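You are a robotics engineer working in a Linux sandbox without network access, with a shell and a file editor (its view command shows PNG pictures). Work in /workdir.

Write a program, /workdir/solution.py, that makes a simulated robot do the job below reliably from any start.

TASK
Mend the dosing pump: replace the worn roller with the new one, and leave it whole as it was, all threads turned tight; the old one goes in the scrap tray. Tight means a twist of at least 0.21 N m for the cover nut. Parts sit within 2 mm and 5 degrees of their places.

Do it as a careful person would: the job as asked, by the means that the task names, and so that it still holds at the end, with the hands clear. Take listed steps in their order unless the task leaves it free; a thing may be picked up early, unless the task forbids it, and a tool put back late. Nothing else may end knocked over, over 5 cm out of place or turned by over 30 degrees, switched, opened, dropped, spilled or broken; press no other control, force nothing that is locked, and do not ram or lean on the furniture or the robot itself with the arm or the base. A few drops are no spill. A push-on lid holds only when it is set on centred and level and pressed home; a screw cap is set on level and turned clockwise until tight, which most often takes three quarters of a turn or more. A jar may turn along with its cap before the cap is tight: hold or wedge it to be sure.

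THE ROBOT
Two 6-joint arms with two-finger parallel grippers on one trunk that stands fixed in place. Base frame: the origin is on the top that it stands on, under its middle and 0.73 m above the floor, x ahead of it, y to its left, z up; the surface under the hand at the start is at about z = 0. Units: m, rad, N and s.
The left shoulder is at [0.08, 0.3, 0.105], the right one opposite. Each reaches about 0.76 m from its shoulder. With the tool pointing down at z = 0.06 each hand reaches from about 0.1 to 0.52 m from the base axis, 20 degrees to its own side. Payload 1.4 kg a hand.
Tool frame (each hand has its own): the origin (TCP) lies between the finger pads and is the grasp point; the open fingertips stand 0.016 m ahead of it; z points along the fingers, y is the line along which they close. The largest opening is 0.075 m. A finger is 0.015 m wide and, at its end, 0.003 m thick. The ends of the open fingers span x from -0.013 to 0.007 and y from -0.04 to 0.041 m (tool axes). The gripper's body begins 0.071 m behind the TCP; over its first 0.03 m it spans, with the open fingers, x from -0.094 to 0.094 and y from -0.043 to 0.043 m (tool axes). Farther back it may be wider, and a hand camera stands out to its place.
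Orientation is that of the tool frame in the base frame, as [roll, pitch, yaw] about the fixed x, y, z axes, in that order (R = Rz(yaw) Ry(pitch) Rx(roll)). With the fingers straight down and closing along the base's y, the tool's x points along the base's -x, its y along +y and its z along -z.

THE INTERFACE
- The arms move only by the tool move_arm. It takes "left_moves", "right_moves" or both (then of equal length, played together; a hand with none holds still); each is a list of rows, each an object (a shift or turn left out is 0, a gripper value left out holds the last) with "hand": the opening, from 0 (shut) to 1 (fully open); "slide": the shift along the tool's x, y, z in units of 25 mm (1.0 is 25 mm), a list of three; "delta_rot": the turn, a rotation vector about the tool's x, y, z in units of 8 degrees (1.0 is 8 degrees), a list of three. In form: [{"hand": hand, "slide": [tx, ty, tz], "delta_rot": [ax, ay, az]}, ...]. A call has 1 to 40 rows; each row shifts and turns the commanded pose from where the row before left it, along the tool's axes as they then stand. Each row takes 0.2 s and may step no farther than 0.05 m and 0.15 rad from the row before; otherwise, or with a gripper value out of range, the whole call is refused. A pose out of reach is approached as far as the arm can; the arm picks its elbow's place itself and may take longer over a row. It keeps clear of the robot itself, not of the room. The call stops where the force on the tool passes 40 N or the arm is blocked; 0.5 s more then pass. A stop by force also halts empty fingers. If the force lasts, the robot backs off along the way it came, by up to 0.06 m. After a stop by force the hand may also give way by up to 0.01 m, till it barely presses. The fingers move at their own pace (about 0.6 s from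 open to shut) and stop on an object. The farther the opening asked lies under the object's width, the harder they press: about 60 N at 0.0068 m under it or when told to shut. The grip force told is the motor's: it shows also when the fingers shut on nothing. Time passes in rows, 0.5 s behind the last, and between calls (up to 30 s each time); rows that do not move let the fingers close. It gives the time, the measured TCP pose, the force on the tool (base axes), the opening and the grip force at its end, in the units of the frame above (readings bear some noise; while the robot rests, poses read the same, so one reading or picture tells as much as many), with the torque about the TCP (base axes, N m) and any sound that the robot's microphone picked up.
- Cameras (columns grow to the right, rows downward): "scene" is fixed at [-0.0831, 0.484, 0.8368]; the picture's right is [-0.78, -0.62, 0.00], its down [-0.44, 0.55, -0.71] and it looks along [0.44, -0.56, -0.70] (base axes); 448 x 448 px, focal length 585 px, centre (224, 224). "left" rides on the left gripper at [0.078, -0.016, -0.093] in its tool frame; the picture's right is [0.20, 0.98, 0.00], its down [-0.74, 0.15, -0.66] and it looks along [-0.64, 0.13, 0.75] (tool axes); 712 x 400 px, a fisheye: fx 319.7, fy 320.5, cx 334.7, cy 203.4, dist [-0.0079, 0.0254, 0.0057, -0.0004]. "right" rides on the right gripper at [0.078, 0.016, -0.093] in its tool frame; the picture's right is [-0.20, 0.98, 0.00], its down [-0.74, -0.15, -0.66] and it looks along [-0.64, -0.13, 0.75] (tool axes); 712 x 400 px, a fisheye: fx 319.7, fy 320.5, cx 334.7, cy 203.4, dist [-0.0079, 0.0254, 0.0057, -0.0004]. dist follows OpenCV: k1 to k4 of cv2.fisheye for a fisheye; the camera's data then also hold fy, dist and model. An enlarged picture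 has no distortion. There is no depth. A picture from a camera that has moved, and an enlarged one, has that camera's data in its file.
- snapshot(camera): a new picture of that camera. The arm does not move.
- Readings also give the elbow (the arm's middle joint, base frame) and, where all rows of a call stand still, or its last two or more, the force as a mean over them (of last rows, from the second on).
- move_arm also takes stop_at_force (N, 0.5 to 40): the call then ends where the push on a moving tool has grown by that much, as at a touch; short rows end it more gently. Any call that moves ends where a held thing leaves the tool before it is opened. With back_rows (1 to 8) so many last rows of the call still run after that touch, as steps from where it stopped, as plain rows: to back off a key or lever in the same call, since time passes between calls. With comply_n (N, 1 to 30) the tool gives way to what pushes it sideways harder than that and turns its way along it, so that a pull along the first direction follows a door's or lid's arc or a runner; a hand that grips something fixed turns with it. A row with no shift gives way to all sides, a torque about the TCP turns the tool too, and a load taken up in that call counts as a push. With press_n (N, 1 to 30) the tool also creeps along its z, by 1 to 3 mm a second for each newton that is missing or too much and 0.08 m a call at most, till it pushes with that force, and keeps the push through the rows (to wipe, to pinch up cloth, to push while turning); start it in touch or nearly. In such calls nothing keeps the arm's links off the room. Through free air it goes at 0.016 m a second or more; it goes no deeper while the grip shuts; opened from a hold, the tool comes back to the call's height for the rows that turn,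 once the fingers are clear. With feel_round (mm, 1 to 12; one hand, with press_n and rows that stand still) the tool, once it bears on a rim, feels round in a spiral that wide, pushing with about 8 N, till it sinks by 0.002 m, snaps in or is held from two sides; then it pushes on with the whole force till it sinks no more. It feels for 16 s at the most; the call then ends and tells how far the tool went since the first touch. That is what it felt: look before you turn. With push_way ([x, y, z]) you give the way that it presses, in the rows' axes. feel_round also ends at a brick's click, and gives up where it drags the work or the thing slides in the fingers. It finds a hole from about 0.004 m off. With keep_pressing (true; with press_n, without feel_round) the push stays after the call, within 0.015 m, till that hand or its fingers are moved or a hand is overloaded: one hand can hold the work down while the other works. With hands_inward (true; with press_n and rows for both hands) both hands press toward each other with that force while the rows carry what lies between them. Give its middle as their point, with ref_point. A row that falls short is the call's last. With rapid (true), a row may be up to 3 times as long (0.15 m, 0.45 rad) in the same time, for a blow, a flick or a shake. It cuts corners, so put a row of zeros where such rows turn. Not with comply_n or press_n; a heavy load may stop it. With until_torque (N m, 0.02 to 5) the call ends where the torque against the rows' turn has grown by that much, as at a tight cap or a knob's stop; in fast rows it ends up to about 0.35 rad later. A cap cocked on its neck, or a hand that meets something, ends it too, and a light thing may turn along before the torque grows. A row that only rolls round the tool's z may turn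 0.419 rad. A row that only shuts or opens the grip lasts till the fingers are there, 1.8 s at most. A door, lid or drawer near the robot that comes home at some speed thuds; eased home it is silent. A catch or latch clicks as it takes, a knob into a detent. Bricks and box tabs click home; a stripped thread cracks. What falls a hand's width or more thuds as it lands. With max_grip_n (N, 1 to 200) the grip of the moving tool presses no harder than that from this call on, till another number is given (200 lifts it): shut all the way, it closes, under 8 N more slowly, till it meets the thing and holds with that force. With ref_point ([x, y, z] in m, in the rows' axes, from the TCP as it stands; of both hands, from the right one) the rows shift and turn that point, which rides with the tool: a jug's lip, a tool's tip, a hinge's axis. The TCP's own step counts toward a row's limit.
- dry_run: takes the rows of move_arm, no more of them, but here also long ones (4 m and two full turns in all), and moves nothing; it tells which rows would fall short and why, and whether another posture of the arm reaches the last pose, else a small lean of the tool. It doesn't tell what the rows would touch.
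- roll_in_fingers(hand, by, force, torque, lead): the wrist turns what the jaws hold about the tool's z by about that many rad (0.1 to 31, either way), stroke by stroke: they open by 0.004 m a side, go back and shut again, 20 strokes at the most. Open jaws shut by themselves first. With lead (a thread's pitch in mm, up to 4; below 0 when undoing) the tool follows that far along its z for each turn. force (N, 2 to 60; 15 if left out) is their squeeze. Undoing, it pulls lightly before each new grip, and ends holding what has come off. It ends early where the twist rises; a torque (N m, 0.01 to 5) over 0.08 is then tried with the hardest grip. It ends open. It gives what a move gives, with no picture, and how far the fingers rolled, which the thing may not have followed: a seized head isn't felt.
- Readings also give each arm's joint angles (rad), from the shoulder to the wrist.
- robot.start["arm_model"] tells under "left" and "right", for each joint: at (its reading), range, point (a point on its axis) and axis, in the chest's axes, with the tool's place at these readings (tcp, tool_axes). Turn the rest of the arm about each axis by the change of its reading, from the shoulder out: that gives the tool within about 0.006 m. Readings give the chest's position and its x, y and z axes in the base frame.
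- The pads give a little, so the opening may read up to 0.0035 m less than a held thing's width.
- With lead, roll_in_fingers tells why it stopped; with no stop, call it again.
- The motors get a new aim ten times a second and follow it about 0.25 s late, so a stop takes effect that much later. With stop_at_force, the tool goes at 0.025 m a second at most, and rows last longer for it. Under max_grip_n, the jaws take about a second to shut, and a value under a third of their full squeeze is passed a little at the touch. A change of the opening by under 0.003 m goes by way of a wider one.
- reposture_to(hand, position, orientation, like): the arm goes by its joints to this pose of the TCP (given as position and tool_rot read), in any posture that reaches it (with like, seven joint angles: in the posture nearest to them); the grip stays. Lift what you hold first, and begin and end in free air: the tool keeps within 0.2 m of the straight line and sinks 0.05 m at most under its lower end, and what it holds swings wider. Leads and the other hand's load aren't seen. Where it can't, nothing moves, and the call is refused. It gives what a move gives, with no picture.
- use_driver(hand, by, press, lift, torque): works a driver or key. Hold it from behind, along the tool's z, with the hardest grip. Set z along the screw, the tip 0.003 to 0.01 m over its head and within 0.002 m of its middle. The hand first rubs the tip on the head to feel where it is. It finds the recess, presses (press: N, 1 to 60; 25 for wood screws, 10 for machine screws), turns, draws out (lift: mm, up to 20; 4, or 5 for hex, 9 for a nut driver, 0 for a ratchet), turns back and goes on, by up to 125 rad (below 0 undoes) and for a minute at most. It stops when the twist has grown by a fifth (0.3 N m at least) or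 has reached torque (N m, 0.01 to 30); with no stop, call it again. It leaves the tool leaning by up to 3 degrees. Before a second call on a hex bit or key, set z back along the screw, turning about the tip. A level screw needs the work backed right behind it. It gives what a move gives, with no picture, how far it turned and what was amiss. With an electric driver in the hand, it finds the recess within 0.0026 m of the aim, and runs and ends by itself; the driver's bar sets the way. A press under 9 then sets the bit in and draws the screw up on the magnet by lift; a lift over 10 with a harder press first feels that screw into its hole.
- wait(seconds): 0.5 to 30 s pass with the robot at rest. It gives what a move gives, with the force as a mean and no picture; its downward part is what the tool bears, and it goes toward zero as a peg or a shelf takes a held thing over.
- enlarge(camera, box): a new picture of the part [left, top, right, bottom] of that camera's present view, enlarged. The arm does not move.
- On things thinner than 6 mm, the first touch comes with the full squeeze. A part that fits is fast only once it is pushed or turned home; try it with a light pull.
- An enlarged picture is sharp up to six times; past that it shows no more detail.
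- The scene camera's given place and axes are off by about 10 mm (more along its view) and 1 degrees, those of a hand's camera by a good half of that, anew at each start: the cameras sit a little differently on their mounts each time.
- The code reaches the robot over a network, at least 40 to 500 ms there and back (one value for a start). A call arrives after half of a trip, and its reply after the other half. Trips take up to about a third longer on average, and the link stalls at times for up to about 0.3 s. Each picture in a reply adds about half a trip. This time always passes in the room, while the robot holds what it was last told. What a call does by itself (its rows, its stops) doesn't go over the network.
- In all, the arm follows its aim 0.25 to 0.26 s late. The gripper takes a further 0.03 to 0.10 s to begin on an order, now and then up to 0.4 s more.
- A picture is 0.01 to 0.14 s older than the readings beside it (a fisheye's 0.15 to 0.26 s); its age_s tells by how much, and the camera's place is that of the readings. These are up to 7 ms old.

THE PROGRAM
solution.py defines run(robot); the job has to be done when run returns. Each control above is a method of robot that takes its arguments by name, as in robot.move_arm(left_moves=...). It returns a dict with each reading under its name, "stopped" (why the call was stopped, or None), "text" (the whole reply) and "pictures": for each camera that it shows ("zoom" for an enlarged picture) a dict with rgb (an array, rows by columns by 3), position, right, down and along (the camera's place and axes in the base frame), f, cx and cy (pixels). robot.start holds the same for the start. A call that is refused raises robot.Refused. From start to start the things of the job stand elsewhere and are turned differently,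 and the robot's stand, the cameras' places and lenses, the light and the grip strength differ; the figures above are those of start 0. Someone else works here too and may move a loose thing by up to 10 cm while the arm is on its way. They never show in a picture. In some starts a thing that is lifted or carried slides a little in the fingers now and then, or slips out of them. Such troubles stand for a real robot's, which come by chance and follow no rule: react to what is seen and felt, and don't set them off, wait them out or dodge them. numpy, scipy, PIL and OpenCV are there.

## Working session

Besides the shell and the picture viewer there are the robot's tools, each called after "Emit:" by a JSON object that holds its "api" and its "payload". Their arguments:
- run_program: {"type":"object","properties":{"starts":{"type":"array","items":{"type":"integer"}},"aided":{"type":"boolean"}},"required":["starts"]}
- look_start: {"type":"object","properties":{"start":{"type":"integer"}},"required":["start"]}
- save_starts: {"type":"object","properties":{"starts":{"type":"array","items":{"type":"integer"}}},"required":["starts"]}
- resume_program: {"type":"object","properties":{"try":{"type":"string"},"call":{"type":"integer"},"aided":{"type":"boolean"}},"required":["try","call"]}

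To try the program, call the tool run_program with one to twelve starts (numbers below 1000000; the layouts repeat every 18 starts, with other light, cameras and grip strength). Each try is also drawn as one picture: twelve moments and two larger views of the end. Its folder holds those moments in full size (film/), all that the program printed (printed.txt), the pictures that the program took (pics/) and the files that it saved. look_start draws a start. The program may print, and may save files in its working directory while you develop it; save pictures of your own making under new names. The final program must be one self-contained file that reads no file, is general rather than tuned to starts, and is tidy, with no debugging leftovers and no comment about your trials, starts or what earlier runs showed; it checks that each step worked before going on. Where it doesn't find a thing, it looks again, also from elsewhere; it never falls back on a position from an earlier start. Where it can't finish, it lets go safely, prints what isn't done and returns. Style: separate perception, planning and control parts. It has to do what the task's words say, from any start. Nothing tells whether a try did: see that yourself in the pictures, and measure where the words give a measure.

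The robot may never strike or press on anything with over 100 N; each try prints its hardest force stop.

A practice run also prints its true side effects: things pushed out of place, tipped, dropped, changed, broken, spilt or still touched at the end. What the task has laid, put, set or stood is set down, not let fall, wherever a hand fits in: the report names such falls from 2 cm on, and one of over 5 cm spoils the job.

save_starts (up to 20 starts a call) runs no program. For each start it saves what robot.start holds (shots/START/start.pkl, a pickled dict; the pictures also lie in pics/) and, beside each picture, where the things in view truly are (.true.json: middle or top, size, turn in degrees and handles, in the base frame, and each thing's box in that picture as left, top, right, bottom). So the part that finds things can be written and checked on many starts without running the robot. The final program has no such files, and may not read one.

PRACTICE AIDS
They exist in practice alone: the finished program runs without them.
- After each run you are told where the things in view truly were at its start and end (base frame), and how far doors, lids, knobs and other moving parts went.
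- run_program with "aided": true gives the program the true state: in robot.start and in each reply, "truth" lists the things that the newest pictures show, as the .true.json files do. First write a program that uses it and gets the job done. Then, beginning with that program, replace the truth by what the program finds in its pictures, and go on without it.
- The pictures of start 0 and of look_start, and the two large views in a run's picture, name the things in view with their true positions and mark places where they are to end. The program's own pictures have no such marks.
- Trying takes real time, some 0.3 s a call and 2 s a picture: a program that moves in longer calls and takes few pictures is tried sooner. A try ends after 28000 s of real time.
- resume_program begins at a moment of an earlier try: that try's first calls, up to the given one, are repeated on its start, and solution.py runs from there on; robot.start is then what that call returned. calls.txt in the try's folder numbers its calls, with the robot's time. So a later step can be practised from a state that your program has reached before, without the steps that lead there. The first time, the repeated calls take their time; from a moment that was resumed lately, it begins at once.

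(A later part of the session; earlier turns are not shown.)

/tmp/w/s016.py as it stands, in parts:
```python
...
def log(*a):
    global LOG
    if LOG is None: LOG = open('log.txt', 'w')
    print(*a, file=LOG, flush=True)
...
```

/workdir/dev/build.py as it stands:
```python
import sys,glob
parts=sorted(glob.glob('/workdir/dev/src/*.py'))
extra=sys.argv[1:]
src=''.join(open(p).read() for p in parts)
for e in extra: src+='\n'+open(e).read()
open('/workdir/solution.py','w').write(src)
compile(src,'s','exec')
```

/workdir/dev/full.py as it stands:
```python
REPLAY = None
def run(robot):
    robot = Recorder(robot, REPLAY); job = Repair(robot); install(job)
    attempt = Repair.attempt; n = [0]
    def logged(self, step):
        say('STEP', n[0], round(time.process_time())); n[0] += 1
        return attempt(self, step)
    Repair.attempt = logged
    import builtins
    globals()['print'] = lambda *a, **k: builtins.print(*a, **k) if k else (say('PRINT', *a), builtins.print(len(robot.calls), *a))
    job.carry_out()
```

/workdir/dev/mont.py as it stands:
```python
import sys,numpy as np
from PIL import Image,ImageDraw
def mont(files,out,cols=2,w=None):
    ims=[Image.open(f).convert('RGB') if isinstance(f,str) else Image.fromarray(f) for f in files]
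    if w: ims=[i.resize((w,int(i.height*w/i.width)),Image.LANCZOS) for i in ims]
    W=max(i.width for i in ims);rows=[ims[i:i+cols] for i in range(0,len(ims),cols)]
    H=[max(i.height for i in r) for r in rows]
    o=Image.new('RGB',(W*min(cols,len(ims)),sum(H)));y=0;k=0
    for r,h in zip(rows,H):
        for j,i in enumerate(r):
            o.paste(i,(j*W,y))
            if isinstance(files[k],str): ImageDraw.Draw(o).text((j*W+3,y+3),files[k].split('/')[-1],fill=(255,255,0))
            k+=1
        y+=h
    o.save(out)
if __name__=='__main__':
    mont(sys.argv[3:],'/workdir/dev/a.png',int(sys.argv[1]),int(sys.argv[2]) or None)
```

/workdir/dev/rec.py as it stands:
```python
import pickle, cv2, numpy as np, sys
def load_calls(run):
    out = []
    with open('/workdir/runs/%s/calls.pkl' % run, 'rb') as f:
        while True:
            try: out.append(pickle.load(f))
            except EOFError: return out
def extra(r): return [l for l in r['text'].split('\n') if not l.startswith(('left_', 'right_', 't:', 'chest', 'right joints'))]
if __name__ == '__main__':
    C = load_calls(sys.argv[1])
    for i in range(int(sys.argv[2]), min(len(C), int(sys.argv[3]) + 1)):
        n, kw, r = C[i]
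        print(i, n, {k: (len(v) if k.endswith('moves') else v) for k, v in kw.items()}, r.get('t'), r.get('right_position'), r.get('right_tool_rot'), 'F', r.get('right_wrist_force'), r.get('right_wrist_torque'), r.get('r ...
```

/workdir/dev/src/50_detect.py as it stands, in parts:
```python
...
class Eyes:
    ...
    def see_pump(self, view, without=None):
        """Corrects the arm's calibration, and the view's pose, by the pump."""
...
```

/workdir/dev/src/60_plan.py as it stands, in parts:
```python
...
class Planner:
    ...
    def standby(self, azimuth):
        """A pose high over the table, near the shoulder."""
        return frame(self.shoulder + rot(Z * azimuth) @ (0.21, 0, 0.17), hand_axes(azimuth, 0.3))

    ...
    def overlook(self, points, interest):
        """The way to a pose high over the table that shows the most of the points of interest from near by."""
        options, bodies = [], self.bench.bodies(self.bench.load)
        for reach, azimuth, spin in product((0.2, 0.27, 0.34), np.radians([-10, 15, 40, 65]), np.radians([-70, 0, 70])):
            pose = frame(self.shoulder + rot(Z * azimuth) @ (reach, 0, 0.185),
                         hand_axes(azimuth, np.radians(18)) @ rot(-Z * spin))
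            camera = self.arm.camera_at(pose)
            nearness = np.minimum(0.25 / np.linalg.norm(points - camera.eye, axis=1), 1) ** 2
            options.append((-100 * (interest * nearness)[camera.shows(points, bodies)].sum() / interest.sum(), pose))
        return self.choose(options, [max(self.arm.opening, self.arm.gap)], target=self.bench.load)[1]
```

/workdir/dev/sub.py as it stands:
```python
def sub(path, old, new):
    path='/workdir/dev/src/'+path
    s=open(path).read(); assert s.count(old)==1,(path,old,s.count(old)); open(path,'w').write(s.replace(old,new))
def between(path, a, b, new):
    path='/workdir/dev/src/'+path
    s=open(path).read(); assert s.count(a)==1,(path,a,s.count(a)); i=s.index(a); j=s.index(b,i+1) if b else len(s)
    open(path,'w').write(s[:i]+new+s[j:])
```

```bash
cd /workdir/dev; cat > /tmp/e.py <<'E'
from sub import *
sub('60_plan.py','(0.21, 0, 0.17)','(0.23, 0, 0.17)')
sub('60_plan.py','(0.2, 0.27, 0.34)','(0.22, 0.28, 0.34)')
E
PYTHONPATH=. python3 /tmp/e.py; python3 build.py devtools.py trace.py full.py
```

```text
(no output)
```

Emit:
{"api": "run_program", "payload": {"starts": [31,37,36,33,42,43,44,45,46,47,48,49], "aided": true}}

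```text
start 31: the program ran to its end; ended at 991 s after 553 calls; force stops 0; side effects: none; picture: runs/022_start31/film.png
truly, at the start (base frame, m): roller middle [0.345, -0.185, 0.012], turned -131.0 degrees; roller middle [0.345, -0.077, 0.061], turned -90.0 degrees; roller middle [0.345, -0.043, 0.061], turned -90.0 degrees; rotor disc middle [0.335, -0.06, 0.082], turned -90.0 degrees; pump cover middle [0.335, -0.06, 0.077], turned -90.0 degrees; cover nut middle [0.335, -0.06, 0.117], turned -90.0 degrees; worn roller middle [0.315, -0.06, 0.061], turned -90.0 degrees; scrap top [0.23, 0.129, 0.004], turned 177.0 degrees; waste cup middle [0.465, 0.27, 0.028], turned -90.0 degrees; assay plate middle [0.355, 0.265, 0.009], turned -90.0 degrees; dye vial middle [0.468, 0.34, 0.031], turned -90.0 degrees; plate cover middle [0.365, 0.352, 0.011], turned -90.0 degrees; swing arm middle [0.405, 0.45, 0.12], turned to 0.0 degrees (shut 0.0, open 90.0); plate gripper middle [0.235, 0.335, 0.062], turned 90.0 degrees; scrap tray middle [0.23, 0.129, 0.014], turned 177.0 degrees; pump leaflet middle [0.569, -0.047, 0.133], turned -74.0 degrees
truly, at the end (base frame, m): roller middle [0.315, -0.06, 0.061], turned -146.0 degrees; roller middle [0.345, -0.077, 0.061], turned -90.0 degrees; roller middle [0.345, -0.043, 0.061], turned -90.0 degrees; rotor disc middle [0.335, -0.06, 0.082], turned -90.0 degrees; pump cover middle [0.335, -0.059, 0.077], turned -90.0 degrees; cover nut middle [0.335, -0.06, 0.117], turned -79.0 degrees; worn roller middle [0.233, 0.136, 0.016], turned -21.0 degrees; scrap top [0.23, 0.129, 0.004], turned 177.0 degrees; waste cup middle [0.465, 0.27, 0.028], turned -90.0 degrees; assay plate middle [0.355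, 0.265, 0.009], turned -90.0 degrees; dye vial middle [0.468, 0.34, 0.031], turned -90.0 degrees; plate cover middle [0.365, 0.352, 0.011], turned -90.0 degrees; swing arm middle [0.405, 0.45, 0.12], turned to 0.0 degrees (shut 0.0, open 90.0); plate gripper middle [0.235, 0.335, 0.062], turned 90.0 degrees; scrap tray middle [0.23, 0.129, 0.014], turned 177.0 degrees; deck leaflet middle [0.594, 0.582, 0.133], turned -90.0 degrees
truly, parts that move: swing arm turns from 0 (shut) to 90 (open) degrees: 0 at the start, 0 to 0 on the way, 0 at the end
551 The cover nut is down and held a twist of 0.57 N m.
553 The pump is mended.

start 37: the program ran to its end; ended at 918 s after 600 calls; force stops 0; side effects: none; picture: runs/022_start37/film.png
truly, at the start (base frame, m): roller middle [0.421, -0.074, 0.012], turned -43.0 degrees; roller middle [0.345, -0.077, 0.061], turned -90.0 degrees; roller middle [0.345, -0.043, 0.061], turned -90.0 degrees; rotor disc middle [0.335, -0.06, 0.082], turned -90.0 degrees; pump cover middle [0.335, -0.06, 0.077], turned -90.0 degrees; cover nut middle [0.335, -0.06, 0.117], turned -90.0 degrees; worn roller middle [0.315, -0.06, 0.061], turned -90.0 degrees; scrap top [0.378, 0.1, 0.004], turned -88.0 degrees; waste cup middle [0.465, 0.27, 0.028], turned -90.0 degrees; assay plate middle [0.355, 0.265, 0.009], turned -90.0 degrees; dye vial middle [0.468, 0.34, 0.031], turned -90.0 degrees; plate cover middle [0.365, 0.352, 0.011], turned -90.0 degrees; swing arm middle [0.405, 0.45, 0.12], turned to 0.0 degrees (shut 0.0, open 90.0); plate gripper middle [0.235, 0.335, 0.062], turned 90.0 degrees; scrap tray middle [0.378, 0.1, 0.014], turned -88.0 degrees; pump leaflet middle [0.556, 0.017, 0.133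], turned -89.0 degrees
truly, at the end (base frame, m): roller middle [0.315, -0.06, 0.061], turned -40.0 degrees; roller middle [0.345, -0.077, 0.061], turned -90.0 degrees; roller middle [0.345, -0.043, 0.061], turned -90.0 degrees; rotor disc middle [0.334, -0.06, 0.082], turned -90.0 degrees; pump cover middle [0.335, -0.059, 0.077], turned -90.0 degrees; cover nut middle [0.335, -0.06, 0.117], turned -70.0 degrees; worn roller middle [0.355, 0.107, 0.016], turned -45.0 degrees; scrap top [0.378, 0.1, 0.004], turned -88.0 degrees; waste cup middle [0.465, 0.27, 0.028], turned -90.0 degrees; assay plate middle [0.355, 0.265, 0.009], turned -90.0 degrees; dye vial middle [0.468, 0.34, 0.031], turned -90.0 degrees; plate cover middle [0.365, 0.352, 0.011], turned -90.0 degrees; swing arm middle [0.405, 0.45, 0.12], turned to 0.0 degrees (shut 0.0, open 90.0); plate gripper middle [0.235, 0.335, 0.062], turned 90.0 degrees; scrap tray middle [0.378, 0.1, 0.014], turned -88.0 degrees; pump leaflet middle [0.556, 0.017, 0.133], turned -89.0 degrees
truly, parts that move: swing arm turns from 0 (shut) to 90 (open) degrees: 0 at the start, 0 to 0 on the way, 0 at the end
598 The cover nut is down and held a twist of 0.48 N m.
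600 The pump is mended.

start 36: the program ran to its end; ended at 981 s after 503 calls; force stops 0; side effects: none; picture: runs/022_start36/film.png
truly, at the start (base frame, m): roller middle [0.248, 0.052, 0.012], turned 102.0 degrees; roller middle [0.345, -0.077, 0.061], turned -90.0 degrees; roller middle [0.345, -0.043, 0.061], turned -90.0 degrees; rotor disc middle [0.335, -0.06, 0.082], turned -90.0 degrees; pump cover middle [0.335, -0.06, 0.077], turned -90.0 degrees; cover nut middle [0.335, -0.06, 0.117], turned -90.0 degrees; worn roller middle [0.315, -0.06, 0.061], turned -90.0 degrees; scrap top [0.362, 0.103, 0.004], turned -97.0 degrees; waste cup middle [0.465, 0.27, 0.028], turned -90.0 degrees; assay plate middle [0.355, 0.265, 0.009], turned -90.0 degrees; dye vial middle [0.468, 0.34, 0.031], turned -90.0 degrees; plate cover middle [0.365, 0.352, 0.011], turned -90.0 degrees; swing arm middle [0.405, 0.45, 0.12], turned to 0.0 degrees (shut 0.0, open 90.0); plate gripper middle [0.235, 0.335, 0.062], turned 90.0 degrees; pump leaflet middle [0.568, -0.167, 0.133], turned -85.0 degrees; scrap tray middle [0.362, 0.103, 0.014], turned -97.0 degrees
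truly, at the end (base frame, m): roller middle [0.315, -0.06, 0.061], turned 45.0 degrees; roller middle [0.345, -0.077, 0.061], turned -90.0 degrees; roller middle [0.345, -0.043, 0.061], turned -90.0 degrees; rotor disc middle [0.335, -0.06, 0.082], turned -90.0 degrees; pump cover middle [0.336, -0.06, 0.077], turned -128.0 degrees; cover nut middle [0.335, -0.06, 0.117], turned -122.0 degrees; worn roller middle [0.367, 0.108, 0.016], turned -39.0 degrees; scrap top [0.362, 0.103, 0.004], turned -97.0 degrees; waste cup middle [0.465, 0.27, 0.028], turned -90.0 degrees; assay plate middle [0.355, 0.265, 0.009], turned -90.0 degrees; dye vial middle [0.468, 0.34, 0.031], turned -90.0 degrees; plate cover middle [0.365, 0.352, 0.011], turned -90.0 degrees; swing arm middle [0.405, 0.45, 0.12], turned to 0.0 degrees (shut 0.0, open 90.0); plate gripper middle [0.235, 0.335, 0.062], turned 90.0 degrees; scrap tray middle [0.362, 0.103, 0.014], turned -97.0 degrees; pump leaflet middle [0.568, -0.167, 0.133], turned -85.0 degrees
truly, parts that move: swing arm turns from 0 (shut) to 90 (open) degrees: 0 at the start, 0 to 0 on the way, 0 at the end
243 Setback: the cover is not where it was.
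501 The cover nut is down and held a twist of 0.49 N m.
503 The pump is mended.

start 33: the program ran to its end; ended at 837 s after 480 calls; force stops 0; side effects: none; picture: runs/022_start33/film.png
truly, at the start (base frame, m): roller middle [0.194, -0.103, 0.012], turned -25.0 degrees; roller middle [0.345, -0.077, 0.061], turned -90.0 degrees; rotor disc middle [0.335, -0.06, 0.082], turned -90.0 degrees; pump cover middle [0.335, -0.06, 0.077], turned -90.0 degrees; cover nut middle [0.335, -0.06, 0.117], turned -90.0 degrees; worn roller middle [0.315, -0.06, 0.061], turned -90.0 degrees; scrap top [0.356, 0.143, 0.004], turned 24.0 degrees; assay plate middle [0.355, 0.265, 0.009], turned -90.0 degrees; waste cup middle [0.465, 0.27, 0.028], turned -90.0 degrees; dye vial middle [0.468, 0.34, 0.031], turned -90.0 degrees; plate cover middle [0.365, 0.352, 0.011], turned -90.0 degrees; swing arm middle [0.405, 0.45, 0.12], turned to 0.0 degrees (shut 0.0, open 90.0); plate gripper middle [0.235, 0.335, 0.062], turned 90.0 degrees; scrap tray middle [0.356, 0.143, 0.014], turned 24.0 degrees; pump leaflet middle [0.565, -0.007, 0.133], turned -94.0 degrees; deck leaflet middle [0.594, 0.582, 0.133], turned -90.0 degrees
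truly, at the end (base frame, m): roller middle [0.315, -0.06, 0.061], turned -84.0 degrees; roller middle [0.345, -0.077, 0.061], turned -90.0 degrees; roller middle [0.345, -0.043, 0.061], turned -90.0 degrees; rotor disc middle [0.335, -0.06, 0.082], turned -90.0 degrees; pump cover middle [0.335, -0.06, 0.077], turned -90.0 degrees; cover nut middle [0.335, -0.06, 0.117], turned 170.0 degrees; worn roller middle [0.359, 0.149, 0.016], turned -37.0 degrees; scrap top [0.356, 0.143, 0.004], turned 24.0 degrees; assay plate middle [0.355, 0.265, 0.009], turned -90.0 degrees; waste cup middle [0.465, 0.27, 0.028], turned -90.0 degrees; dye vial middle [0.468, 0.34, 0.031], turned -90.0 degrees; plate cover middle [0.365, 0.352, 0.011], turned -90.0 degrees; swing arm middle [0.405, 0.45, 0.12], turned to 0.0 degrees (shut 0.0, open 90.0); plate gripper middle [0.235, 0.335, 0.062], turned 90.0 degrees; scrap tray middle [0.356, 0.143, 0.014], turned 24.0 degrees; pump leaflet middle [0.565, -0.007, 0.133], turned -94.0 degrees
truly, parts that move: swing arm turns from 0 (shut) to 90 (open) degrees: 0 at the start, 0 to 0 on the way, 0 at the end
478 The cover nut is down and held a twist of 0.50 N m.
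480 The pump is mended.

start 42: the program ran to its end; ended at 794 s after 449 calls; force stops 0; side effects: none; picture: runs/022_start42/film.png
truly, at the start (base frame, m): roller middle [0.381, -0.038, 0.012], turned 102.0 degrees; roller middle [0.345, -0.177, 0.061], turned -90.0 degrees; rotor disc middle [0.335, -0.16, 0.082], turned -90.0 degrees; pump cover middle [0.335, -0.16, 0.077], turned -90.0 degrees; cover nut middle [0.335, -0.16, 0.117], turned -90.0 degrees; worn roller middle [0.315, -0.16, 0.061], turned -90.0 degrees; scrap top [0.19, 0.069, 0.004], turned -152.0 degrees; plate cover middle [0.365, 0.252, 0.011], turned -90.0 degrees; dye vial middle [0.468, 0.24, 0.031], turned -90.0 degrees; swing arm middle [0.405, 0.35, 0.12], turned to 0.0 degrees (shut 0.0, open 90.0); assay plate middle [0.355, 0.165, 0.009], turned -90.0 degrees; waste cup middle [0.465, 0.17, 0.028], turned -90.0 degrees; plate gripper middle [0.235, 0.235, 0.062], turned 90.0 degrees; pump leaflet middle [0.584, -0.232, 0.133], turned -78.0 degrees; scrap tray middle [0.19, 0.069, 0.014], turned -152.0 degrees; deck leaflet middle [0.594, 0.482, 0.133], turned -90.0 degrees
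truly, at the end (base frame, m): roller middle [0.315, -0.16, 0.061], turned 70.0 degrees; roller middle [0.345, -0.177, 0.061], turned -90.0 degrees; rotor disc middle [0.334, -0.16, 0.082], turned -90.0 degrees; pump cover middle [0.335, -0.16, 0.077], turned -89.0 degrees; cover nut middle [0.335, -0.16, 0.117], turned 156.0 degrees; worn roller middle [0.191, 0.072, 0.016], turned 10.0 degrees; scrap top [0.19, 0.07, 0.004], turned -152.0 degrees; plate cover middle [0.365, 0.252, 0.011], turned -90.0 degrees; dye vial middle [0.468, 0.24, 0.031], turned -90.0 degrees; swing arm middle [0.405, 0.35, 0.12], turned to 0.0 degrees (shut 0.0, open 90.0); assay plate middle [0.355, 0.165, 0.009], turned -90.0 degrees; waste cup middle [0.465, 0.17, 0.028], turned -90.0 degrees; plate gripper middle [0.235, 0.235, 0.062], turned 90.0 degrees; scrap tray middle [0.19, 0.07, 0.014], turned -152.0 degrees; pump leaflet middle [0.584, -0.232, 0.133], turned -78.0 degrees; deck leaflet middle [0.594, 0.482, 0.133], turned -90.0 degrees
truly, parts that move: swing arm turns from 0 (shut) to 90 (open) degrees: 0 at the start, 0 to 0 on the way, 0 at the end
213 Setback: the rotor disc is not seen on its post.
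447 The cover nut is down and held a twist of 0.51 N m.
449 The pump is mended.

start 43: the program ran to its end; ended at 814 s after 501 calls; force stops 0; side effects: none; picture: runs/022_start43/film.png
truly, at the start (base frame, m): roller middle [0.233, -0.009, 0.012], turned -62.0 degrees; roller middle [0.295, -0.127, 0.061], turned -90.0 degrees; roller middle [0.295, -0.093, 0.061], turned -90.0 degrees; rotor disc middle [0.285, -0.11, 0.082], turned -90.0 degrees; pump cover middle [0.285, -0.11, 0.077], turned -90.0 degrees; cover nut middle [0.285, -0.11, 0.117], turned -90.0 degrees; worn roller middle [0.265, -0.11, 0.061], turned -90.0 degrees; scrap top [0.254, 0.106, 0.004], turned 76.0 degrees; dye vial middle [0.418, 0.29, 0.031], turned -90.0 degrees; swing arm middle [0.355, 0.4, 0.12], turned to 0.0 degrees (shut 0.0, open 90.0); waste cup middle [0.415, 0.22, 0.028], turned -90.0 degrees; plate cover middle [0.315, 0.302, 0.011], turned -90.0 degrees; pump leaflet middle [0.52, -0.202, 0.133], turned -100.0 degrees; assay plate middle [0.305, 0.215, 0.009], turned -90.0 degrees; plate gripper middle [0.185, 0.285, 0.062], turned 90.0 degrees; scrap tray middle [0.254, 0.106, 0.014], turned 76.0 degrees
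truly, at the end (base frame, m): roller middle [0.265, -0.11, 0.061], turned -123.0 degrees; roller middle [0.295, -0.127, 0.061], turned -90.0 degrees; roller middle [0.295, -0.093, 0.061], turned -90.0 degrees; rotor disc middle [0.285, -0.11, 0.082], turned -90.0 degrees; pump cover middle [0.285, -0.11, 0.077], turned -88.0 degrees; cover nut middle [0.285, -0.11, 0.117], turned 159.0 degrees; worn roller middle [0.257, 0.11, 0.016], turned -28.0 degrees; scrap top [0.254, 0.106, 0.004], turned 76.0 degrees; dye vial middle [0.418, 0.29, 0.031], turned -90.0 degrees; swing arm middle [0.355, 0.4, 0.12], turned to 0.0 degrees (shut 0.0, open 90.0); waste cup middle [0.415, 0.22, 0.028], turned -90.0 degrees; plate cover middle [0.315, 0.302, 0.011], turned -90.0 degrees; assay plate middle [0.305, 0.215, 0.009], turned -90.0 degrees; plate gripper middle [0.185, 0.285, 0.062], turned 90.0 degrees; pump leaflet middle [0.52, -0.202, 0.133], turned -100.0 degrees; scrap tray middle [0.254, 0.106, 0.014], turned 76.0 degrees
truly, parts that move: swing arm turns from 0 (shut) to 90 (open) degrees: 0 at the start, 0 to 0 on the way, 0 at the end
111 Setback: the cover slipped out of the fingers.
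114 Setback: the cover is still on its post.
300 Setback: the cover nut does not go on.
499 The cover nut is down and held a twist of 0.52 N m.
501 The pump is mended.

start 44: the program ran to its end; ended at 942 s after 568 calls; force stops 0; side effects: none; picture: runs/022_start44/film.png
truly, at the start (base frame, m): roller middle [0.16, -0.033, 0.012], turned 40.0 degrees; roller middle [0.345, -0.077, 0.061], turned -90.0 degrees; rotor disc middle [0.335, -0.06, 0.082], turned -90.0 degrees; pump cover middle [0.335, -0.06, 0.077], turned -90.0 degrees; cover nut middle [0.335, -0.06, 0.117], turned -90.0 degrees; worn roller middle [0.315, -0.06, 0.061], turned -90.0 degrees; scrap top [0.25, 0.159, 0.004], turned 68.0 degrees; waste cup middle [0.465, 0.27, 0.028], turned -90.0 degrees; assay plate middle [0.355, 0.265, 0.009], turned -90.0 degrees; dye vial middle [0.468, 0.34, 0.031], turned -90.0 degrees; plate cover middle [0.365, 0.352, 0.011], turned -90.0 degrees; swing arm middle [0.405, 0.45, 0.12], turned to 0.0 degrees (shut 0.0, open 90.0); plate gripper middle [0.235, 0.335, 0.062], turned 90.0 degrees; scrap tray middle [0.25, 0.159, 0.014], turned 68.0 degrees; pump leaflet middle [0.519, -0.04, 0.133], turned -94.0 degrees; deck leaflet middle [0.594, 0.582, 0.133], turned -90.0 degrees
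truly, at the end (base frame, m): roller middle [0.315, -0.06, 0.061], turned -31.0 degrees; roller middle [0.345, -0.077, 0.061], turned -90.0 degrees; rotor disc middle [0.335, -0.06, 0.082], turned -90.0 degrees; pump cover middle [0.335, -0.06, 0.077], turned -90.0 degrees; cover nut middle [0.335, -0.06, 0.117], turned -70.0 degrees; worn roller middle [0.272, 0.155, 0.016], turned 6.0 degrees; scrap top [0.25, 0.159, 0.004], turned 68.0 degrees; waste cup middle [0.465, 0.27, 0.028], turned -90.0 degrees; assay plate middle [0.355, 0.265, 0.009], turned -90.0 degrees; dye vial middle [0.468, 0.34, 0.031], turned -90.0 degrees; plate cover middle [0.365, 0.352, 0.011], turned -90.0 degrees; swing arm middle [0.405, 0.45, 0.12], turned to 0.0 degrees (shut 0.0, open 90.0); plate gripper middle [0.235, 0.335, 0.062], turned 90.0 degrees; scrap tray middle [0.25, 0.159, 0.014], turned 68.0 degrees; deck leaflet middle [0.594, 0.582, 0.133], turned -90.0 degrees; pump leaflet middle [0.519, -0.04, 0.133], turned -94.0 degrees
truly, parts that move: swing arm turns from 0 (shut) to 90 (open) degrees: 0 at the start, 0 to 0 on the way, 0 at the end
247 Setback: the rotor disc is not where it was.
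566 The cover nut is down and held a twist of 0.47 N m.
568 The pump is mended.

start 45: the program ran to its end; ended at 1023 s after 516 calls; force stops 0; side effects: none; picture: runs/022_start45/film.png
truly, at the start (base frame, m): roller middle [0.22, 0.081, 0.012], turned 32.0 degrees; roller middle [0.345, -0.077, 0.061], turned -90.0 degrees; roller middle [0.345, -0.043, 0.061], turned -90.0 degrees; rotor disc middle [0.335, -0.06, 0.082], turned -90.0 degrees; pump cover middle [0.335, -0.06, 0.077], turned -90.0 degrees; cover nut middle [0.335, -0.06, 0.117], turned -90.0 degrees; worn roller middle [0.315, -0.06, 0.061], turned -90.0 degrees; scrap top [0.329, 0.12, 0.004], turned -86.0 degrees; waste cup middle [0.465, 0.27, 0.028], turned -90.0 degrees; assay plate middle [0.355, 0.265, 0.009], turned -90.0 degrees; dye vial middle [0.468, 0.34, 0.031], turned -90.0 degrees; plate cover middle [0.365, 0.352, 0.011], turned -90.0 degrees; swing arm middle [0.405, 0.45, 0.12], turned to 0.0 degrees (shut 0.0, open 90.0); plate gripper middle [0.235, 0.335, 0.062], turned 90.0 degrees; scrap tray middle [0.329, 0.12, 0.014], turned -86.0 degrees; pump leaflet middle [0.515, 0.011, 0.133], turned -90.0 degrees
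truly, at the end (base frame, m): roller middle [0.315, -0.06, 0.061], turned -26.0 degrees; roller middle [0.345, -0.077, 0.061], turned -90.0 degrees; roller middle [0.345, -0.043, 0.061], turned -90.0 degrees; rotor disc middle [0.335, -0.06, 0.082], turned -90.0 degrees; pump cover middle [0.335, -0.06, 0.077], turned -90.0 degrees; cover nut middle [0.335, -0.06, 0.117], turned -146.0 degrees; worn roller middle [0.333, 0.125, 0.016], turned -25.0 degrees; scrap top [0.329, 0.12, 0.004], turned -86.0 degrees; waste cup middle [0.465, 0.27, 0.028], turned -90.0 degrees; assay plate middle [0.355, 0.265, 0.009], turned -90.0 degrees; dye vial middle [0.468, 0.34, 0.031], turned -90.0 degrees; plate cover middle [0.365, 0.352, 0.011], turned -90.0 degrees; swing arm middle [0.405, 0.45, 0.12], turned to 0.0 degrees (shut 0.0, open 90.0); plate gripper middle [0.235, 0.335, 0.062], turned 90.0 degrees; scrap tray middle [0.329, 0.12, 0.014], turned -86.0 degrees; pump leaflet middle [0.515, 0.011, 0.133], turned -90.0 degrees
truly, parts that move: swing arm turns from 0 (shut) to 90 (open) degrees: 0 at the start, 0 to 0 on the way, 0 at the end
26 Setback: something holds the hand off its place.
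514 The cover nut is down and held a twist of 0.46 N m.
516 The pump is mended.

start 46: the program ran to its end; ended at 787 s after 460 calls; force stops 0; side effects: none; picture: runs/022_start46/film.png
truly, at the start (base frame, m): roller middle [0.343, -0.229, 0.012], turned 93.0 degrees; roller middle [0.295, -0.127, 0.061], turned -90.0 degrees; roller middle [0.295, -0.093, 0.061], turned -90.0 degrees; rotor disc middle [0.285, -0.11, 0.082], turned -90.0 degrees; pump cover middle [0.285, -0.11, 0.077], turned -90.0 degrees; cover nut middle [0.285, -0.11, 0.117], turned -90.0 degrees; worn roller middle [0.265, -0.11, 0.061], turned -90.0 degrees; scrap top [0.256, 0.074, 0.004], turned -63.0 degrees; dye vial middle [0.418, 0.29, 0.031], turned -90.0 degrees; swing arm middle [0.355, 0.4, 0.12], turned to 0.0 degrees (shut 0.0, open 90.0); waste cup middle [0.415, 0.22, 0.028], turned -90.0 degrees; plate cover middle [0.315, 0.302, 0.011], turned -90.0 degrees; assay plate middle [0.305, 0.215, 0.009], turned -90.0 degrees; plate gripper middle [0.185, 0.285, 0.062], turned 90.0 degrees; pump leaflet middle [0.549, -0.095, 0.133], turned -85.0 degrees; deck leaflet middle [0.544, 0.532, 0.133], turned -90.0 degrees
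truly, at the end (base frame, m): roller middle [0.265, -0.11, 0.061], turned 77.0 degrees; roller middle [0.295, -0.127, 0.061], turned -90.0 degrees; roller middle [0.295, -0.093, 0.061], turned -90.0 degrees; rotor disc middle [0.285, -0.11, 0.082], turned -90.0 degrees; pump cover middle [0.285, -0.11, 0.077], turned -90.0 degrees; cover nut middle [0.285, -0.11, 0.117], turned 150.0 degrees; worn roller middle [0.234, 0.066, 0.016], turned -34.0 degrees; scrap top [0.256, 0.074, 0.004], turned -63.0 degrees; dye vial middle [0.418, 0.29, 0.031], turned -90.0 degrees; swing arm middle [0.355, 0.4, 0.12], turned to 0.0 degrees (shut 0.0, open 90.0); waste cup middle [0.415, 0.22, 0.028], turned -90.0 degrees; plate cover middle [0.315, 0.302, 0.011], turned -90.0 degrees; assay plate middle [0.305, 0.215, 0.009], turned -90.0 degrees; plate gripper middle [0.185, 0.285, 0.062], turned 90.0 degrees; deck leaflet middle [0.544, 0.532, 0.133], turned -90.0 degrees; scrap tray middle [0.256, 0.074, 0.014], turned -63.0 degrees
truly, parts that move: swing arm turns from 0 (shut) to 90 (open) degrees: 0 at the start, 0 to 0 on the way, 0 at the end
458 The cover nut is down and held a twist of 0.62 N m.
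460 The pump is mended.

start 47: the program ran to its end; ended at 867 s after 474 calls; force stops 0; side effects: none; picture: runs/022_start47/film.png
truly, at the start (base frame, m): roller middle [0.357, 0.082, 0.012], turned 41.0 degrees; roller middle [0.295, -0.077, 0.061], turned -90.0 degrees; rotor disc middle [0.285, -0.06, 0.082], turned -90.0 degrees; pump cover middle [0.285, -0.06, 0.077], turned -90.0 degrees; cover nut middle [0.285, -0.06, 0.117], turned -90.0 degrees; scrap top [0.147, 0.11, 0.004], turned -102.0 degrees; waste cup middle [0.415, 0.27, 0.028], turned -90.0 degrees; dye vial middle [0.418, 0.34, 0.031], turned -90.0 degrees; assay plate middle [0.305, 0.265, 0.009], turned -90.0 degrees; plate cover middle [0.315, 0.352, 0.011], turned -90.0 degrees; swing arm middle [0.355, 0.45, 0.12], turned to 0.0 degrees (shut 0.0, open 90.0); plate gripper middle [0.185, 0.335, 0.062], turned 90.0 degrees; pump leaflet middle [0.516, -0.108, 0.133], turned -92.0 degrees; deck leaflet middle [0.544, 0.582, 0.133], turned -90.0 degrees; scrap tray middle [0.147, 0.11, 0.014], turned -102.0 degrees
truly, at the end (base frame, m): roller middle [0.265, -0.06, 0.061], turned -19.0 degrees; roller middle [0.295, -0.077, 0.061], turned -90.0 degrees; rotor disc middle [0.286, -0.06, 0.082], turned -90.0 degrees; pump cover middle [0.285, -0.06, 0.077], turned -90.0 degrees; cover nut middle [0.285, -0.06, 0.117], turned 147.0 degrees; worn roller middle [0.147, 0.103, 0.016], turned 3.0 degrees; scrap top [0.147, 0.11, 0.004], turned -102.0 degrees; waste cup middle [0.415, 0.27, 0.028], turned -90.0 degrees; dye vial middle [0.418, 0.34, 0.031], turned -90.0 degrees; assay plate middle [0.305, 0.265, 0.009], turned -90.0 degrees; plate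 cover middle [0.315, 0.352, 0.011], turned -90.0 degrees; swing arm middle [0.355, 0.45, 0.12], turned to 0.0 degrees (shut 0.0, open 90.0); plate gripper middle [0.185, 0.335, 0.062], turned 90.0 degrees; pump leaflet middle [0.516, -0.108, 0.133], turned -92.0 degrees; deck leaflet middle [0.544, 0.582, 0.133], turned -90.0 degrees; scrap tray middle [0.147, 0.11, 0.014], turned -102.0 degrees
truly, parts that move: swing arm turns from 0 (shut) to 90 (open) degrees: 0 at the start, 0 to 0 on the way, 0 at the end
472 The cover nut is down and held a twist of 0.56 N m.
474 The pump is mended.

start 48: the program ran to its end; ended at 908 s after 497 calls; force stops 0; side effects: none; picture: runs/022_start48/film.png
truly, at the start (base frame, m): roller middle [0.335, 0.071, 0.012], turned -64.0 degrees; roller middle [0.345, -0.077, 0.061], turned -90.0 degrees; roller middle [0.345, -0.043, 0.061], turned -90.0 degrees; rotor disc middle [0.335, -0.06, 0.082], turned -90.0 degrees; pump cover middle [0.335, -0.06, 0.077], turned -90.0 degrees; cover nut middle [0.335, -0.06, 0.117], turned -90.0 degrees; worn roller middle [0.315, -0.06, 0.061], turned -90.0 degrees; scrap top [0.17, -0.061, 0.004], turned 36.0 degrees; waste cup middle [0.465, 0.27, 0.028], turned -90.0 degrees; assay plate middle [0.355, 0.265, 0.009], turned -90.0 degrees; dye vial middle [0.468, 0.34, 0.031], turned -90.0 degrees; plate cover middle [0.365, 0.352, 0.011], turned -90.0 degrees; swing arm middle [0.405, 0.45, 0.12], turned to 0.0 degrees (shut 0.0, open 90.0); plate gripper middle [0.235, 0.335, 0.062], turned 90.0 degrees; pump leaflet middle [0.561, -0.106, 0.133], turned -93.0 degrees; deck leaflet middle [0.594, 0.582, 0.133], turned -90.0 degrees
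truly, at the end (base frame, m): roller middle [0.315, -0.06, 0.061], turned -111.0 degrees; roller middle [0.345, -0.077, 0.061], turned -90.0 degrees; roller middle [0.345, -0.043, 0.061], turned -90.0 degrees; rotor disc middle [0.335, -0.061, 0.082], turned -90.0 degrees; pump cover middle [0.336, -0.06, 0.077], turned -90.0 degrees; cover nut middle [0.335, -0.06, 0.117], turned -132.0 degrees; worn roller middle [0.172, -0.057, 0.016], turned -27.0 degrees; scrap top [0.171, -0.061, 0.004], turned 36.0 degrees; waste cup middle [0.465, 0.27, 0.028], turned -90.0 degrees; assay plate middle [0.355, 0.265, 0.009], turned -90.0 degrees; dye vial middle [0.468, 0.34, 0.031], turned -90.0 degrees; plate cover middle [0.365, 0.352, 0.011], turned -90.0 degrees; swing arm middle [0.405, 0.45, 0.12], turned to 0.0 degrees (shut 0.0, open 90.0); plate gripper middle [0.235, 0.335, 0.062], turned 90.0 degrees; scrap tray middle [0.171, -0.061, 0.014], turned 36.0 degrees; pump leaflet middle [0.561, -0.106, 0.133], turned -93.0 degrees
truly, parts that move: swing arm turns from 0 (shut) to 90 (open) degrees: 0 at the start, 0 to 0 on the way, 0 at the end
495 The cover nut is down and held a twist of 0.58 N m.
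497 The pump is mended.

start 49: the program ran to its end; ended at 999 s after 548 calls; force stops 0; side effects: none; picture: runs/022_start49/film.png
truly, at the start (base frame, m): roller middle [0.345, -0.185, 0.012], turned -131.0 degrees; roller middle [0.345, -0.077, 0.061], turned -90.0 degrees; roller middle [0.345, -0.043, 0.061], turned -90.0 degrees; rotor disc middle [0.335, -0.06, 0.082], turned -90.0 degrees; pump cover middle [0.335, -0.06, 0.077], turned -90.0 degrees; cover nut middle [0.335, -0.06, 0.117], turned -90.0 degrees; worn roller middle [0.315, -0.06, 0.061], turned -90.0 degrees; scrap top [0.23, 0.129, 0.004], turned 177.0 degrees; waste cup middle [0.465, 0.27, 0.028], turned -90.0 degrees; assay plate middle [0.355, 0.265, 0.009], turned -90.0 degrees; dye vial middle [0.468, 0.34, 0.031], turned -90.0 degrees; plate cover middle [0.365, 0.352, 0.011], turned -90.0 degrees; swing arm middle [0.405, 0.45, 0.12], turned to 0.0 degrees (shut 0.0, open 90.0); plate gripper middle [0.235, 0.335, 0.062], turned 90.0 degrees; scrap tray middle [0.23, 0.129, 0.014], turned 177.0 degrees; pump leaflet middle [0.569, -0.047, 0.133], turned -74.0 degrees
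truly, at the end (base frame, m): roller middle [0.315, -0.06, 0.061], turned -144.0 degrees; roller middle [0.345, -0.077, 0.061], turned -90.0 degrees; roller middle [0.345, -0.043, 0.061], turned -90.0 degrees; rotor disc middle [0.335, -0.06, 0.082], turned -90.0 degrees; pump cover middle [0.335, -0.06, 0.077], turned -90.0 degrees; cover nut middle [0.335, -0.06, 0.117], turned -63.0 degrees; worn roller middle [0.233, 0.134, 0.016], turned -17.0 degrees; scrap top [0.23, 0.129, 0.004], turned 177.0 degrees; waste cup middle [0.465, 0.27, 0.028], turned -90.0 degrees; assay plate middle [0.355, 0.265, 0.009], turned -90.0 degrees; dye vial middle [0.468, 0.34, 0.031], turned -90.0 degrees; plate cover middle [0.365, 0.352, 0.011], turned -90.0 degrees; swing arm middle [0.405, 0.45, 0.12], turned to 0.0 degrees (shut 0.0, open 90.0); plate gripper middle [0.235, 0.335, 0.062], turned 90.0 degrees; scrap tray middle [0.23, 0.129, 0.014], turned 177.0 degrees; deck leaflet middle [0.594, 0.582, 0.133], turned -90.0 degrees
truly, parts that move: swing arm turns from 0 (shut) to 90 (open) degrees: 0 at the start, 0 to 0 on the way, 0 at the end
546 The cover nut is down and held a twist of 0.53 N m.
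548 The pump is mended.
```

```bash
cd /workdir/runs; L(){ cut -c1-190 $1/log.txt | awk -v a=$2 -v b=$3 '$1>=a && $1<=b' | grep -v "> \|see_pump.*True\|stops so far"; echo; }; L 022_start42 205 220; L 022_start43 104 116; L 022_start43 268 312; L 022_start45 17 34
```

```text
 207   see_load True score 0.93 n 127 moved [-0.1  0.   0.1] [0.1 0.  0.2] at [-0.6 -0.3 93.6] yaw 60.3 tilt 0.0 | err [ 0.4 -0.3 -0.4] true yaw -90.0 tilt 0
 207   settle miss [-0.6 -0.3  0.7] [-0.   0.   0.3] head -1.8
 213  see_pump rotor disc False score 0.48 n 353 moved [-0.3 -0.2 -0.2] [-0.   0.1 -0. ]
 213  see_seated rotor disc False no fit
 213  ! the rotor disc is not seen on its post
 213 PRINT Setback: the rotor disc is not seen on its post.
 213 STEP 8 36
 216  see_again cover True tone 0.68 score 0.76 n 175 moved [-0.6  0.1 -0.2] [ 0.5 -0.1  0. ] at [-127.1   86.4   32.6] yaw 26.0 tilt 0.0 | err [-1.1  1.4  0.6] true yaw -64.0 tilt 0
 216  settle miss [ 0.9 -0.7  0.2] [-0.3 -0.1  0.1] head 54.2
 218  see_again cover True tone 0.62 score 0.74 n 168 moved [-0.1 -0.3  0.1] [ 0.5 -0.1 -0. ] at [-127.2   86.2   32.7] yaw 26.0 tilt 0.0 | err [-1.2  1.2  0.7] true yaw -64.0 tilt 0
 218  settle miss [-0.5 -0.7 -0.4] [-0.  -0.2  0.1] head 54.2
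 219 shut cover F [0.7, -1.3, 2.6] T [-0.05  0.03  0.  ] gap 26.1 pitch 19.7

 104  see_seated cover 0.2 score 0.82 n 182 moved [-0.5 -0.2  0.2] [ 0.3 -0.1 -0. ]
 104  see_again cover True tone False  at [ 0.   0.  77.2] yaw 0.0 tilt 0.0 | err [0.  0.  0.2] true yaw -90.0 tilt 0
 104  settle miss [-0.8  0.3 -0.1] [-0.4  0.2 -0. ] head 43.7
 106  see_seated cover 0.1 score 0.79 n 167 moved [-0.6 -0.2 -0.2] [ 0.3 -0.1 -0. ]
 106  see_again cover True tone False  at [ 0.   0.  77.1] yaw 0.0 tilt 0.0 | err [0.  0.  0.1] true yaw -90.0 tilt 0
 107  settle miss [ 0.4 -0.4 -0.9] [ 0.  -0.1 -0.1] head 43.7
 108 shut cover F [1.3, 1.0, 1.3] T [-0.08  0.04 -0.01] gap 26.9 pitch 20.1
 109     reply: stopped in row 11 (right hand): the held thing left the tool; the commanded pose is now the measured one ['stopped in row 11 (right hand): the held thing left the tool; the c
 111  ! the cover slipped out of the fingers
 111 PRINT Setback: the cover slipped out of the fingers.
 114  find_on_post cover True score 0.70 n 157 moved [-0.2  0.3 -0.4] [-0.  -0.2  0. ] at [ 0.   0.  76.6] yaw 0.0 tilt 0.0 | err [ 0.   0.  -0.4] true yaw -89.0 tilt 0
 114 PRINT Setback: the cover is still on its post.

 268  see_again cover nut True tone 1.06 score 0.72 n 91 moved [-0.3 -0.9 -0. ] [0.3 0.1 0. ] at [-144.8   56.1   12. ] yaw 133.1 tilt 0.0 | err [-1.8  1.1  4. ] true yaw -123.0 tilt 0
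 269  settle miss [ 0.  -0.4  0.3] [-0.2 -0.2  0.1] head 71.8
 270 shut cover nut F [-0.4, 1.3, 3.2] T [-0.12  0.   -0.02] gap 25.7 pitch 9.9
 272  see_load True score 0.88 n 76 moved [ 1.5  3.7 -2.6] [ 2.5 -0.5  0. ] at [-143.3   60.5   34. ] yaw 133.1 tilt 2.8 | err [-1.3  4.5  2. ] true yaw -123.0 tilt 0
 275   see_load True score 0.94 n 80 moved [ 0.2  0.2 -0.1] [ 0.2 -0.1 -0. ] at [  0.3   1.2 136.3] yaw 105.1 tilt 1.0 | err [ 1.3  1.2 -1.7] true yaw -151.0 tilt 1
 275   settle miss [ 0.5  1.3 -0. ] [ 0.8 -0.7  0.1] head 43.8
 277   see_load True score 0.94 n 79 moved [ 0.1  0.1 -0.1] [ 0.1 -0.  -0. ] at [  0.5   1.3 133.7] yaw 105.1 tilt 0.5 | err [ 1.5  1.3 -2.3] true yaw -151.0 tilt 2
 278   settle miss [-0.7 -0.1 -0.4] [-0.1  0.3  0. ] head 43.8
 281   see_load True score 0.93 n 78 moved [-0. -0.  0.] [ 0. -0.  0.] at [  0.3   0.8 134.2] yaw 105.0 tilt 0.3 | err [ 1.3  0.8 -1.8] true yaw -151.0 tilt 2
 284   settle miss [-0.  -0.2 -1.4] [-0.1  0.2 -0. ] head 43.8
 287   see_load True score 0.94 n 79 moved [-0. -0.  0.] [-0.  0.  0.] at [  2.    1.8 133.2] yaw 105.2 tilt 0.2 | err [ 1.   0.8 -1.8] true yaw -151.0 tilt 2
 288   settle miss [0.4 0.5 0.5] [ 0.1 -0.   0. ] head 43.8
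 291   see_load True score 0.93 n 79 moved [-0.1 -0.1  0.2] [-0.  0.  0.] at [ -0.9  -0.7 133.2] yaw 104.9 tilt 0.1 | err [ 1.1  1.3 -1.8] true yaw -152.0 tilt 2
 291   settle miss [0.1 0.4 1.2] [-0.1  0.1 -0.1] head 43.8
 294   see_load True score 0.94 n 79 moved [-0. -0.  0.] [ 0.1 -0.  -0. ] at [ -0.4  -0.1 132.6] yaw 104.8 tilt 0.0 | err [ 0.6  0.9 -1.4] true yaw -152.0 tilt 2
 296   settle miss [ 0.5 -0.3  0.4] [ 0.  -0.  -0.1] head 43.8
 299   see_load True score 0.92 n 77 moved [ 0.1  0.1 -0.1] [ 0.1 -0.1 -0. ] at [  0.8  -0.7 133.8] yaw 105.4 tilt 0.2 | err [ 1.8  1.3 -1.2] true yaw -151.0 tilt 2
 299   settle miss [-0.2  0.4  1.8] [ 0.1 -0.1  0.4] head 43.8
 300   ! the cover nut does not go on
 300  ! the cover nut does not go on
 300 PRINT Setback: the cover nut does not go on.
 304   see_load True score 0.93 n 78 moved [ 0.1  0.  -0.1] [ 0.  -0.1 -0. ] at [  0.2  -0.6 136.9] yaw 104.5 tilt 0.2 | err [ 1.2  1.4 -2.1] true yaw -152.0 tilt 2
 304   settle miss [ 0.2 -0.6 -0.1] [ 0.1 -0.2 -0.5] head 43.8
 306   see_load True score 0.94 n 79 moved [-0.1 -0.1  0.2] [-0.   0.1  0. ] at [ -0.8  -1.6 132.8] yaw 104.9 tilt 0.3 | err [ 1.2  1.4 -1.2] true yaw -152.0 tilt 2
 308   settle miss [-0.7  0.  -0.6] [-0.1  0.2 -0.1] head 43.8
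 311   see_load True score 0.94 n 79 moved [-0. -0.  0.] [-0.1  0.   0. ] at [ -0.7   0.1 132.7] yaw 105.3 tilt 0.1 | err [ 1.3  1.1 -1.3] true yaw -152.0 tilt 2
 311   settle miss [-0.7  0.1  0.7] [ 0.1 -0.   0.3] head 43.8

  19   see_seated cover nut 0.8 score 0.79 n 95 moved [-0.4 -0.5  0.8] [ 0.2 -0.1  0. ]
  19   see_again cover nut True tone False  at [  0.    0.  117.8] yaw -0.0 tilt 0.0 | err [0.  0.  0.8] true yaw -90.0 tilt 0
  19   settle miss [ 0.   1.4 -0.5] [ 0.4 -0.3  0.1] head 45.4
  21   see_seated cover nut 0.6 score 0.70 n 88 moved [-0.4 -0.4 -0.2] [ 0.2 -0.2  0. ]
  21   see_again cover nut True tone False  at [  0.    0.  117.6] yaw -0.0 tilt 0.0 | err [0.  0.  0.6] true yaw -90.0 tilt 0
  26   ! something holds the hand off its place
  26  ! something holds the hand off its place
  26 PRINT Setback: something holds the hand off its place.
  30   see_seated cover nut 0.6 score 0.79 n 96 moved [-0.2 -0.5  0. ] [ 0.1 -0.2  0. ]
  30   see_again cover nut True tone False  at [  0.    0.  117.6] yaw -0.0 tilt 0.0 | err [0.  0.  0.6] true yaw -90.0 tilt 0
  30   settle miss [ 2.2  1.  -0. ] [ 0.4 -0.5 -0.1] head 45.4
  32   see_seated cover nut 0.7 score 0.74 n 93 moved [-0.5 -0.4  0.1] [ 0.2 -0.2  0. ]
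  32   see_again cover nut True tone False  at [  0.    0.  117.7] yaw -0.0 tilt 0.0 | err [0.  0.  0.7] true yaw -90.0 tilt 0
  34   settle miss [ 0.7  0.3 -0.5] [-0. -0. -0.] head 45.4
```

```bash
cd /workdir/runs; cat > /workdir/dev/L <<'E'
#!/bin/bash
cut -c1-${4:-190} /workdir/runs/$1/log.txt | awk -v a=$2 -v b=$3 '$1>=a && $1<=b' | grep -v "^ *[0-9]* *> \|see_pump.*True\|stops so far"
E
chmod +x /workdir/dev/L; /workdir/dev/L 022_start43 275 330 | grep "press\|seated"; cd ../dev; python3 rec.py 022_start45 20 27 | cut -c1-200; python3 mont.py 3 440 ../runs/022_start43/ov/{272,287}_load.jpg ../runs/022_start42/ov/213_pump.jpg
```

```text
 279   press z 121.0 depth 8.0 -> -1.8 off [-0.6 -0.2] F [1.3, 3.5, 5.5] T [-0.1   0.07 -0.04] gap 25.7 at [ -0.6  -0.3 127.2] yaw 105.0 tilt 0.4 | err [ 1.4  0.7 -1.8] true yaw -151.0 tilt 
 285   press z 121.0 depth 8.0 -> -1.9 off [-0.6 -0.8] F [2.1, 2.0, 7.1] T [-0.04  0.09  0.  ] gap 25.7 at [ -0.6  -0.8 127.1] yaw 105.0 tilt 0.3 | err [ 1.4  1.2 -1.9] true yaw -152.0 tilt 
 289   press z 121.0 depth 8.0 -> -1.8 off [-0.9 -0.6] F [1.8, 2.0, 5.8] T [-0.01  0.08  0.06] gap 25.7 at [  0.1   0.4 127.2] yaw 104.8 tilt 0.5 | err [ 1.1  1.4 -1.8] true yaw -152.0 tilt 
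 292   press z 121.0 depth 8.0 -> -1.7 off [-0.8 -0.4] F [1.8, 1.8, 6.3] T [-0.09  0.07  0.  ] gap 25.7 at [ -1.9  -1.6 127.3] yaw 105.0 tilt 0.6 | err [ 1.1  1.4 -1.7] true yaw -152.0 tilt 
 297   press z 121.0 depth 8.0 -> -1.4 off [-0.5 -1.1] F [2.9, 2.3, 6.9] T [-0.07  0.09  0.03] gap 25.7 at [ -1.6  -0.1 127.6] yaw 104.9 tilt 0.4 | err [ 1.4  0.9 -1.4] true yaw -152.0 tilt 
 300   press z 121.0 depth 8.0 -> -1.8 off [-1.3 -0.5] F [2.3, 2.3, 6.8] T [-0.07  0.06  0.02] gap 25.7 at [ -0.3  -1.7 127.2] yaw 105.0 tilt 0.7 | err [ 1.7  1.3 -1.8] true yaw -152.0 tilt 
 309   press z 121.0 depth 8.0 -> -1.7 off [-0.   0.3] F [3.0, 2.6, 6.5] T [-0.06  0.09 -0.04] gap 25.7 at [ -0.2   0.2 127.3] yaw 105.0 tilt 1.1 | err [ 1.8  1.2 -1.7] true yaw -152.0 tilt 
 312   press z 121.0 depth 8.0 -> -7.8 off [1.1 0.7] F [1.8, 2.3, 3.8] T [0.13 0.01 0.04] gap 25.4 at [  1.    0.7 121.2] yaw 105.1 tilt 0.2 | err [ 1.   0.7 -1.8] true yaw -152.0 tilt 0
 313  press z 115.0 depth 4.0 -> -1.6 off [1.3 1. ] F [2.4, 2.9, 5.2] T [-0.16  0.18  0.06] gap 25.4 at [  1.2   1.  121.4] yaw 105.1 tilt 0.4 | err [ 1.2  1.  -1.6] true yaw -152.0 tilt 0
 317  see_seated cover nut 6.7 score 0.74 n 91 moved [-0.5 -0.4  0.7] [ 0.1 -0.2  0. ]
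 320   see_seated cover nut 7.3 score 0.77 n 93 moved [-0.6 -0.4  0.6] [ 0.1 -0.2  0. ]
 322   see_seated cover nut 6.7 score 0.75 n 91 moved [-0.6 -0.4 -0.5] [ 0.1 -0.2  0. ]
20 move_arm {'right_moves': 5} 39.2 [0.3346, -0.0506, 0.1301] [-3.115, 0.124, -2.337] F [6.5, 7.0, 2.8] [-0.05, 0.08, -0.09] 0.038 []
21 enlarge {'camera': 'right', 'box': [207, 1, 478, 272]} None None None F None None None 
22 move_arm {'right_moves': 2} 41.5 [0.3367, -0.0509, 0.1323] [-3.115, 0.133, -2.342] F [-0.4, -0.7, -2.1] [-0.03, 0.02, -0.01] 0.038 []
23 move_arm {'right_moves': 2} 42.8 [0.3381, -0.0507, 0.1337] [-3.109, 0.142, -2.344] F [3.3, 4.1, 2.1] [0.0, 0.05, 0.04] 0.038 []
24 move_arm {'right_moves': 2} 44.2 [0.3343, -0.0529, 0.1332] [-3.116, 0.129, -2.344] F [3.5, 2.3, 1.3] [0.02, -0.01, 0.01] 0.038 []
25 move_arm {'right_moves': 2} 45.5 [0.3389, -0.0492, 0.1377] [-3.112, 0.155, -2.344] F [2.9, 3.1, 3.2] [-0.05, 0.07, 0.03] 0.038 []
26 move_arm {'right_moves': 2} 47.0 [0.3328, -0.0535, 0.1318] [-3.117, 0.119, -2.34] F [-2.9, -3.3, -1.5] [0.0, -0.09, -0.04] 0.038 []
27 move_arm {'right_moves': 2} 48.3 [0.3325, -0.0535, 0.1531] [-3.115, 0.126, -2.341] F [0.7, 0.7, 0.7] [-0.04, 0.05, -0.02] 0.038 []
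```

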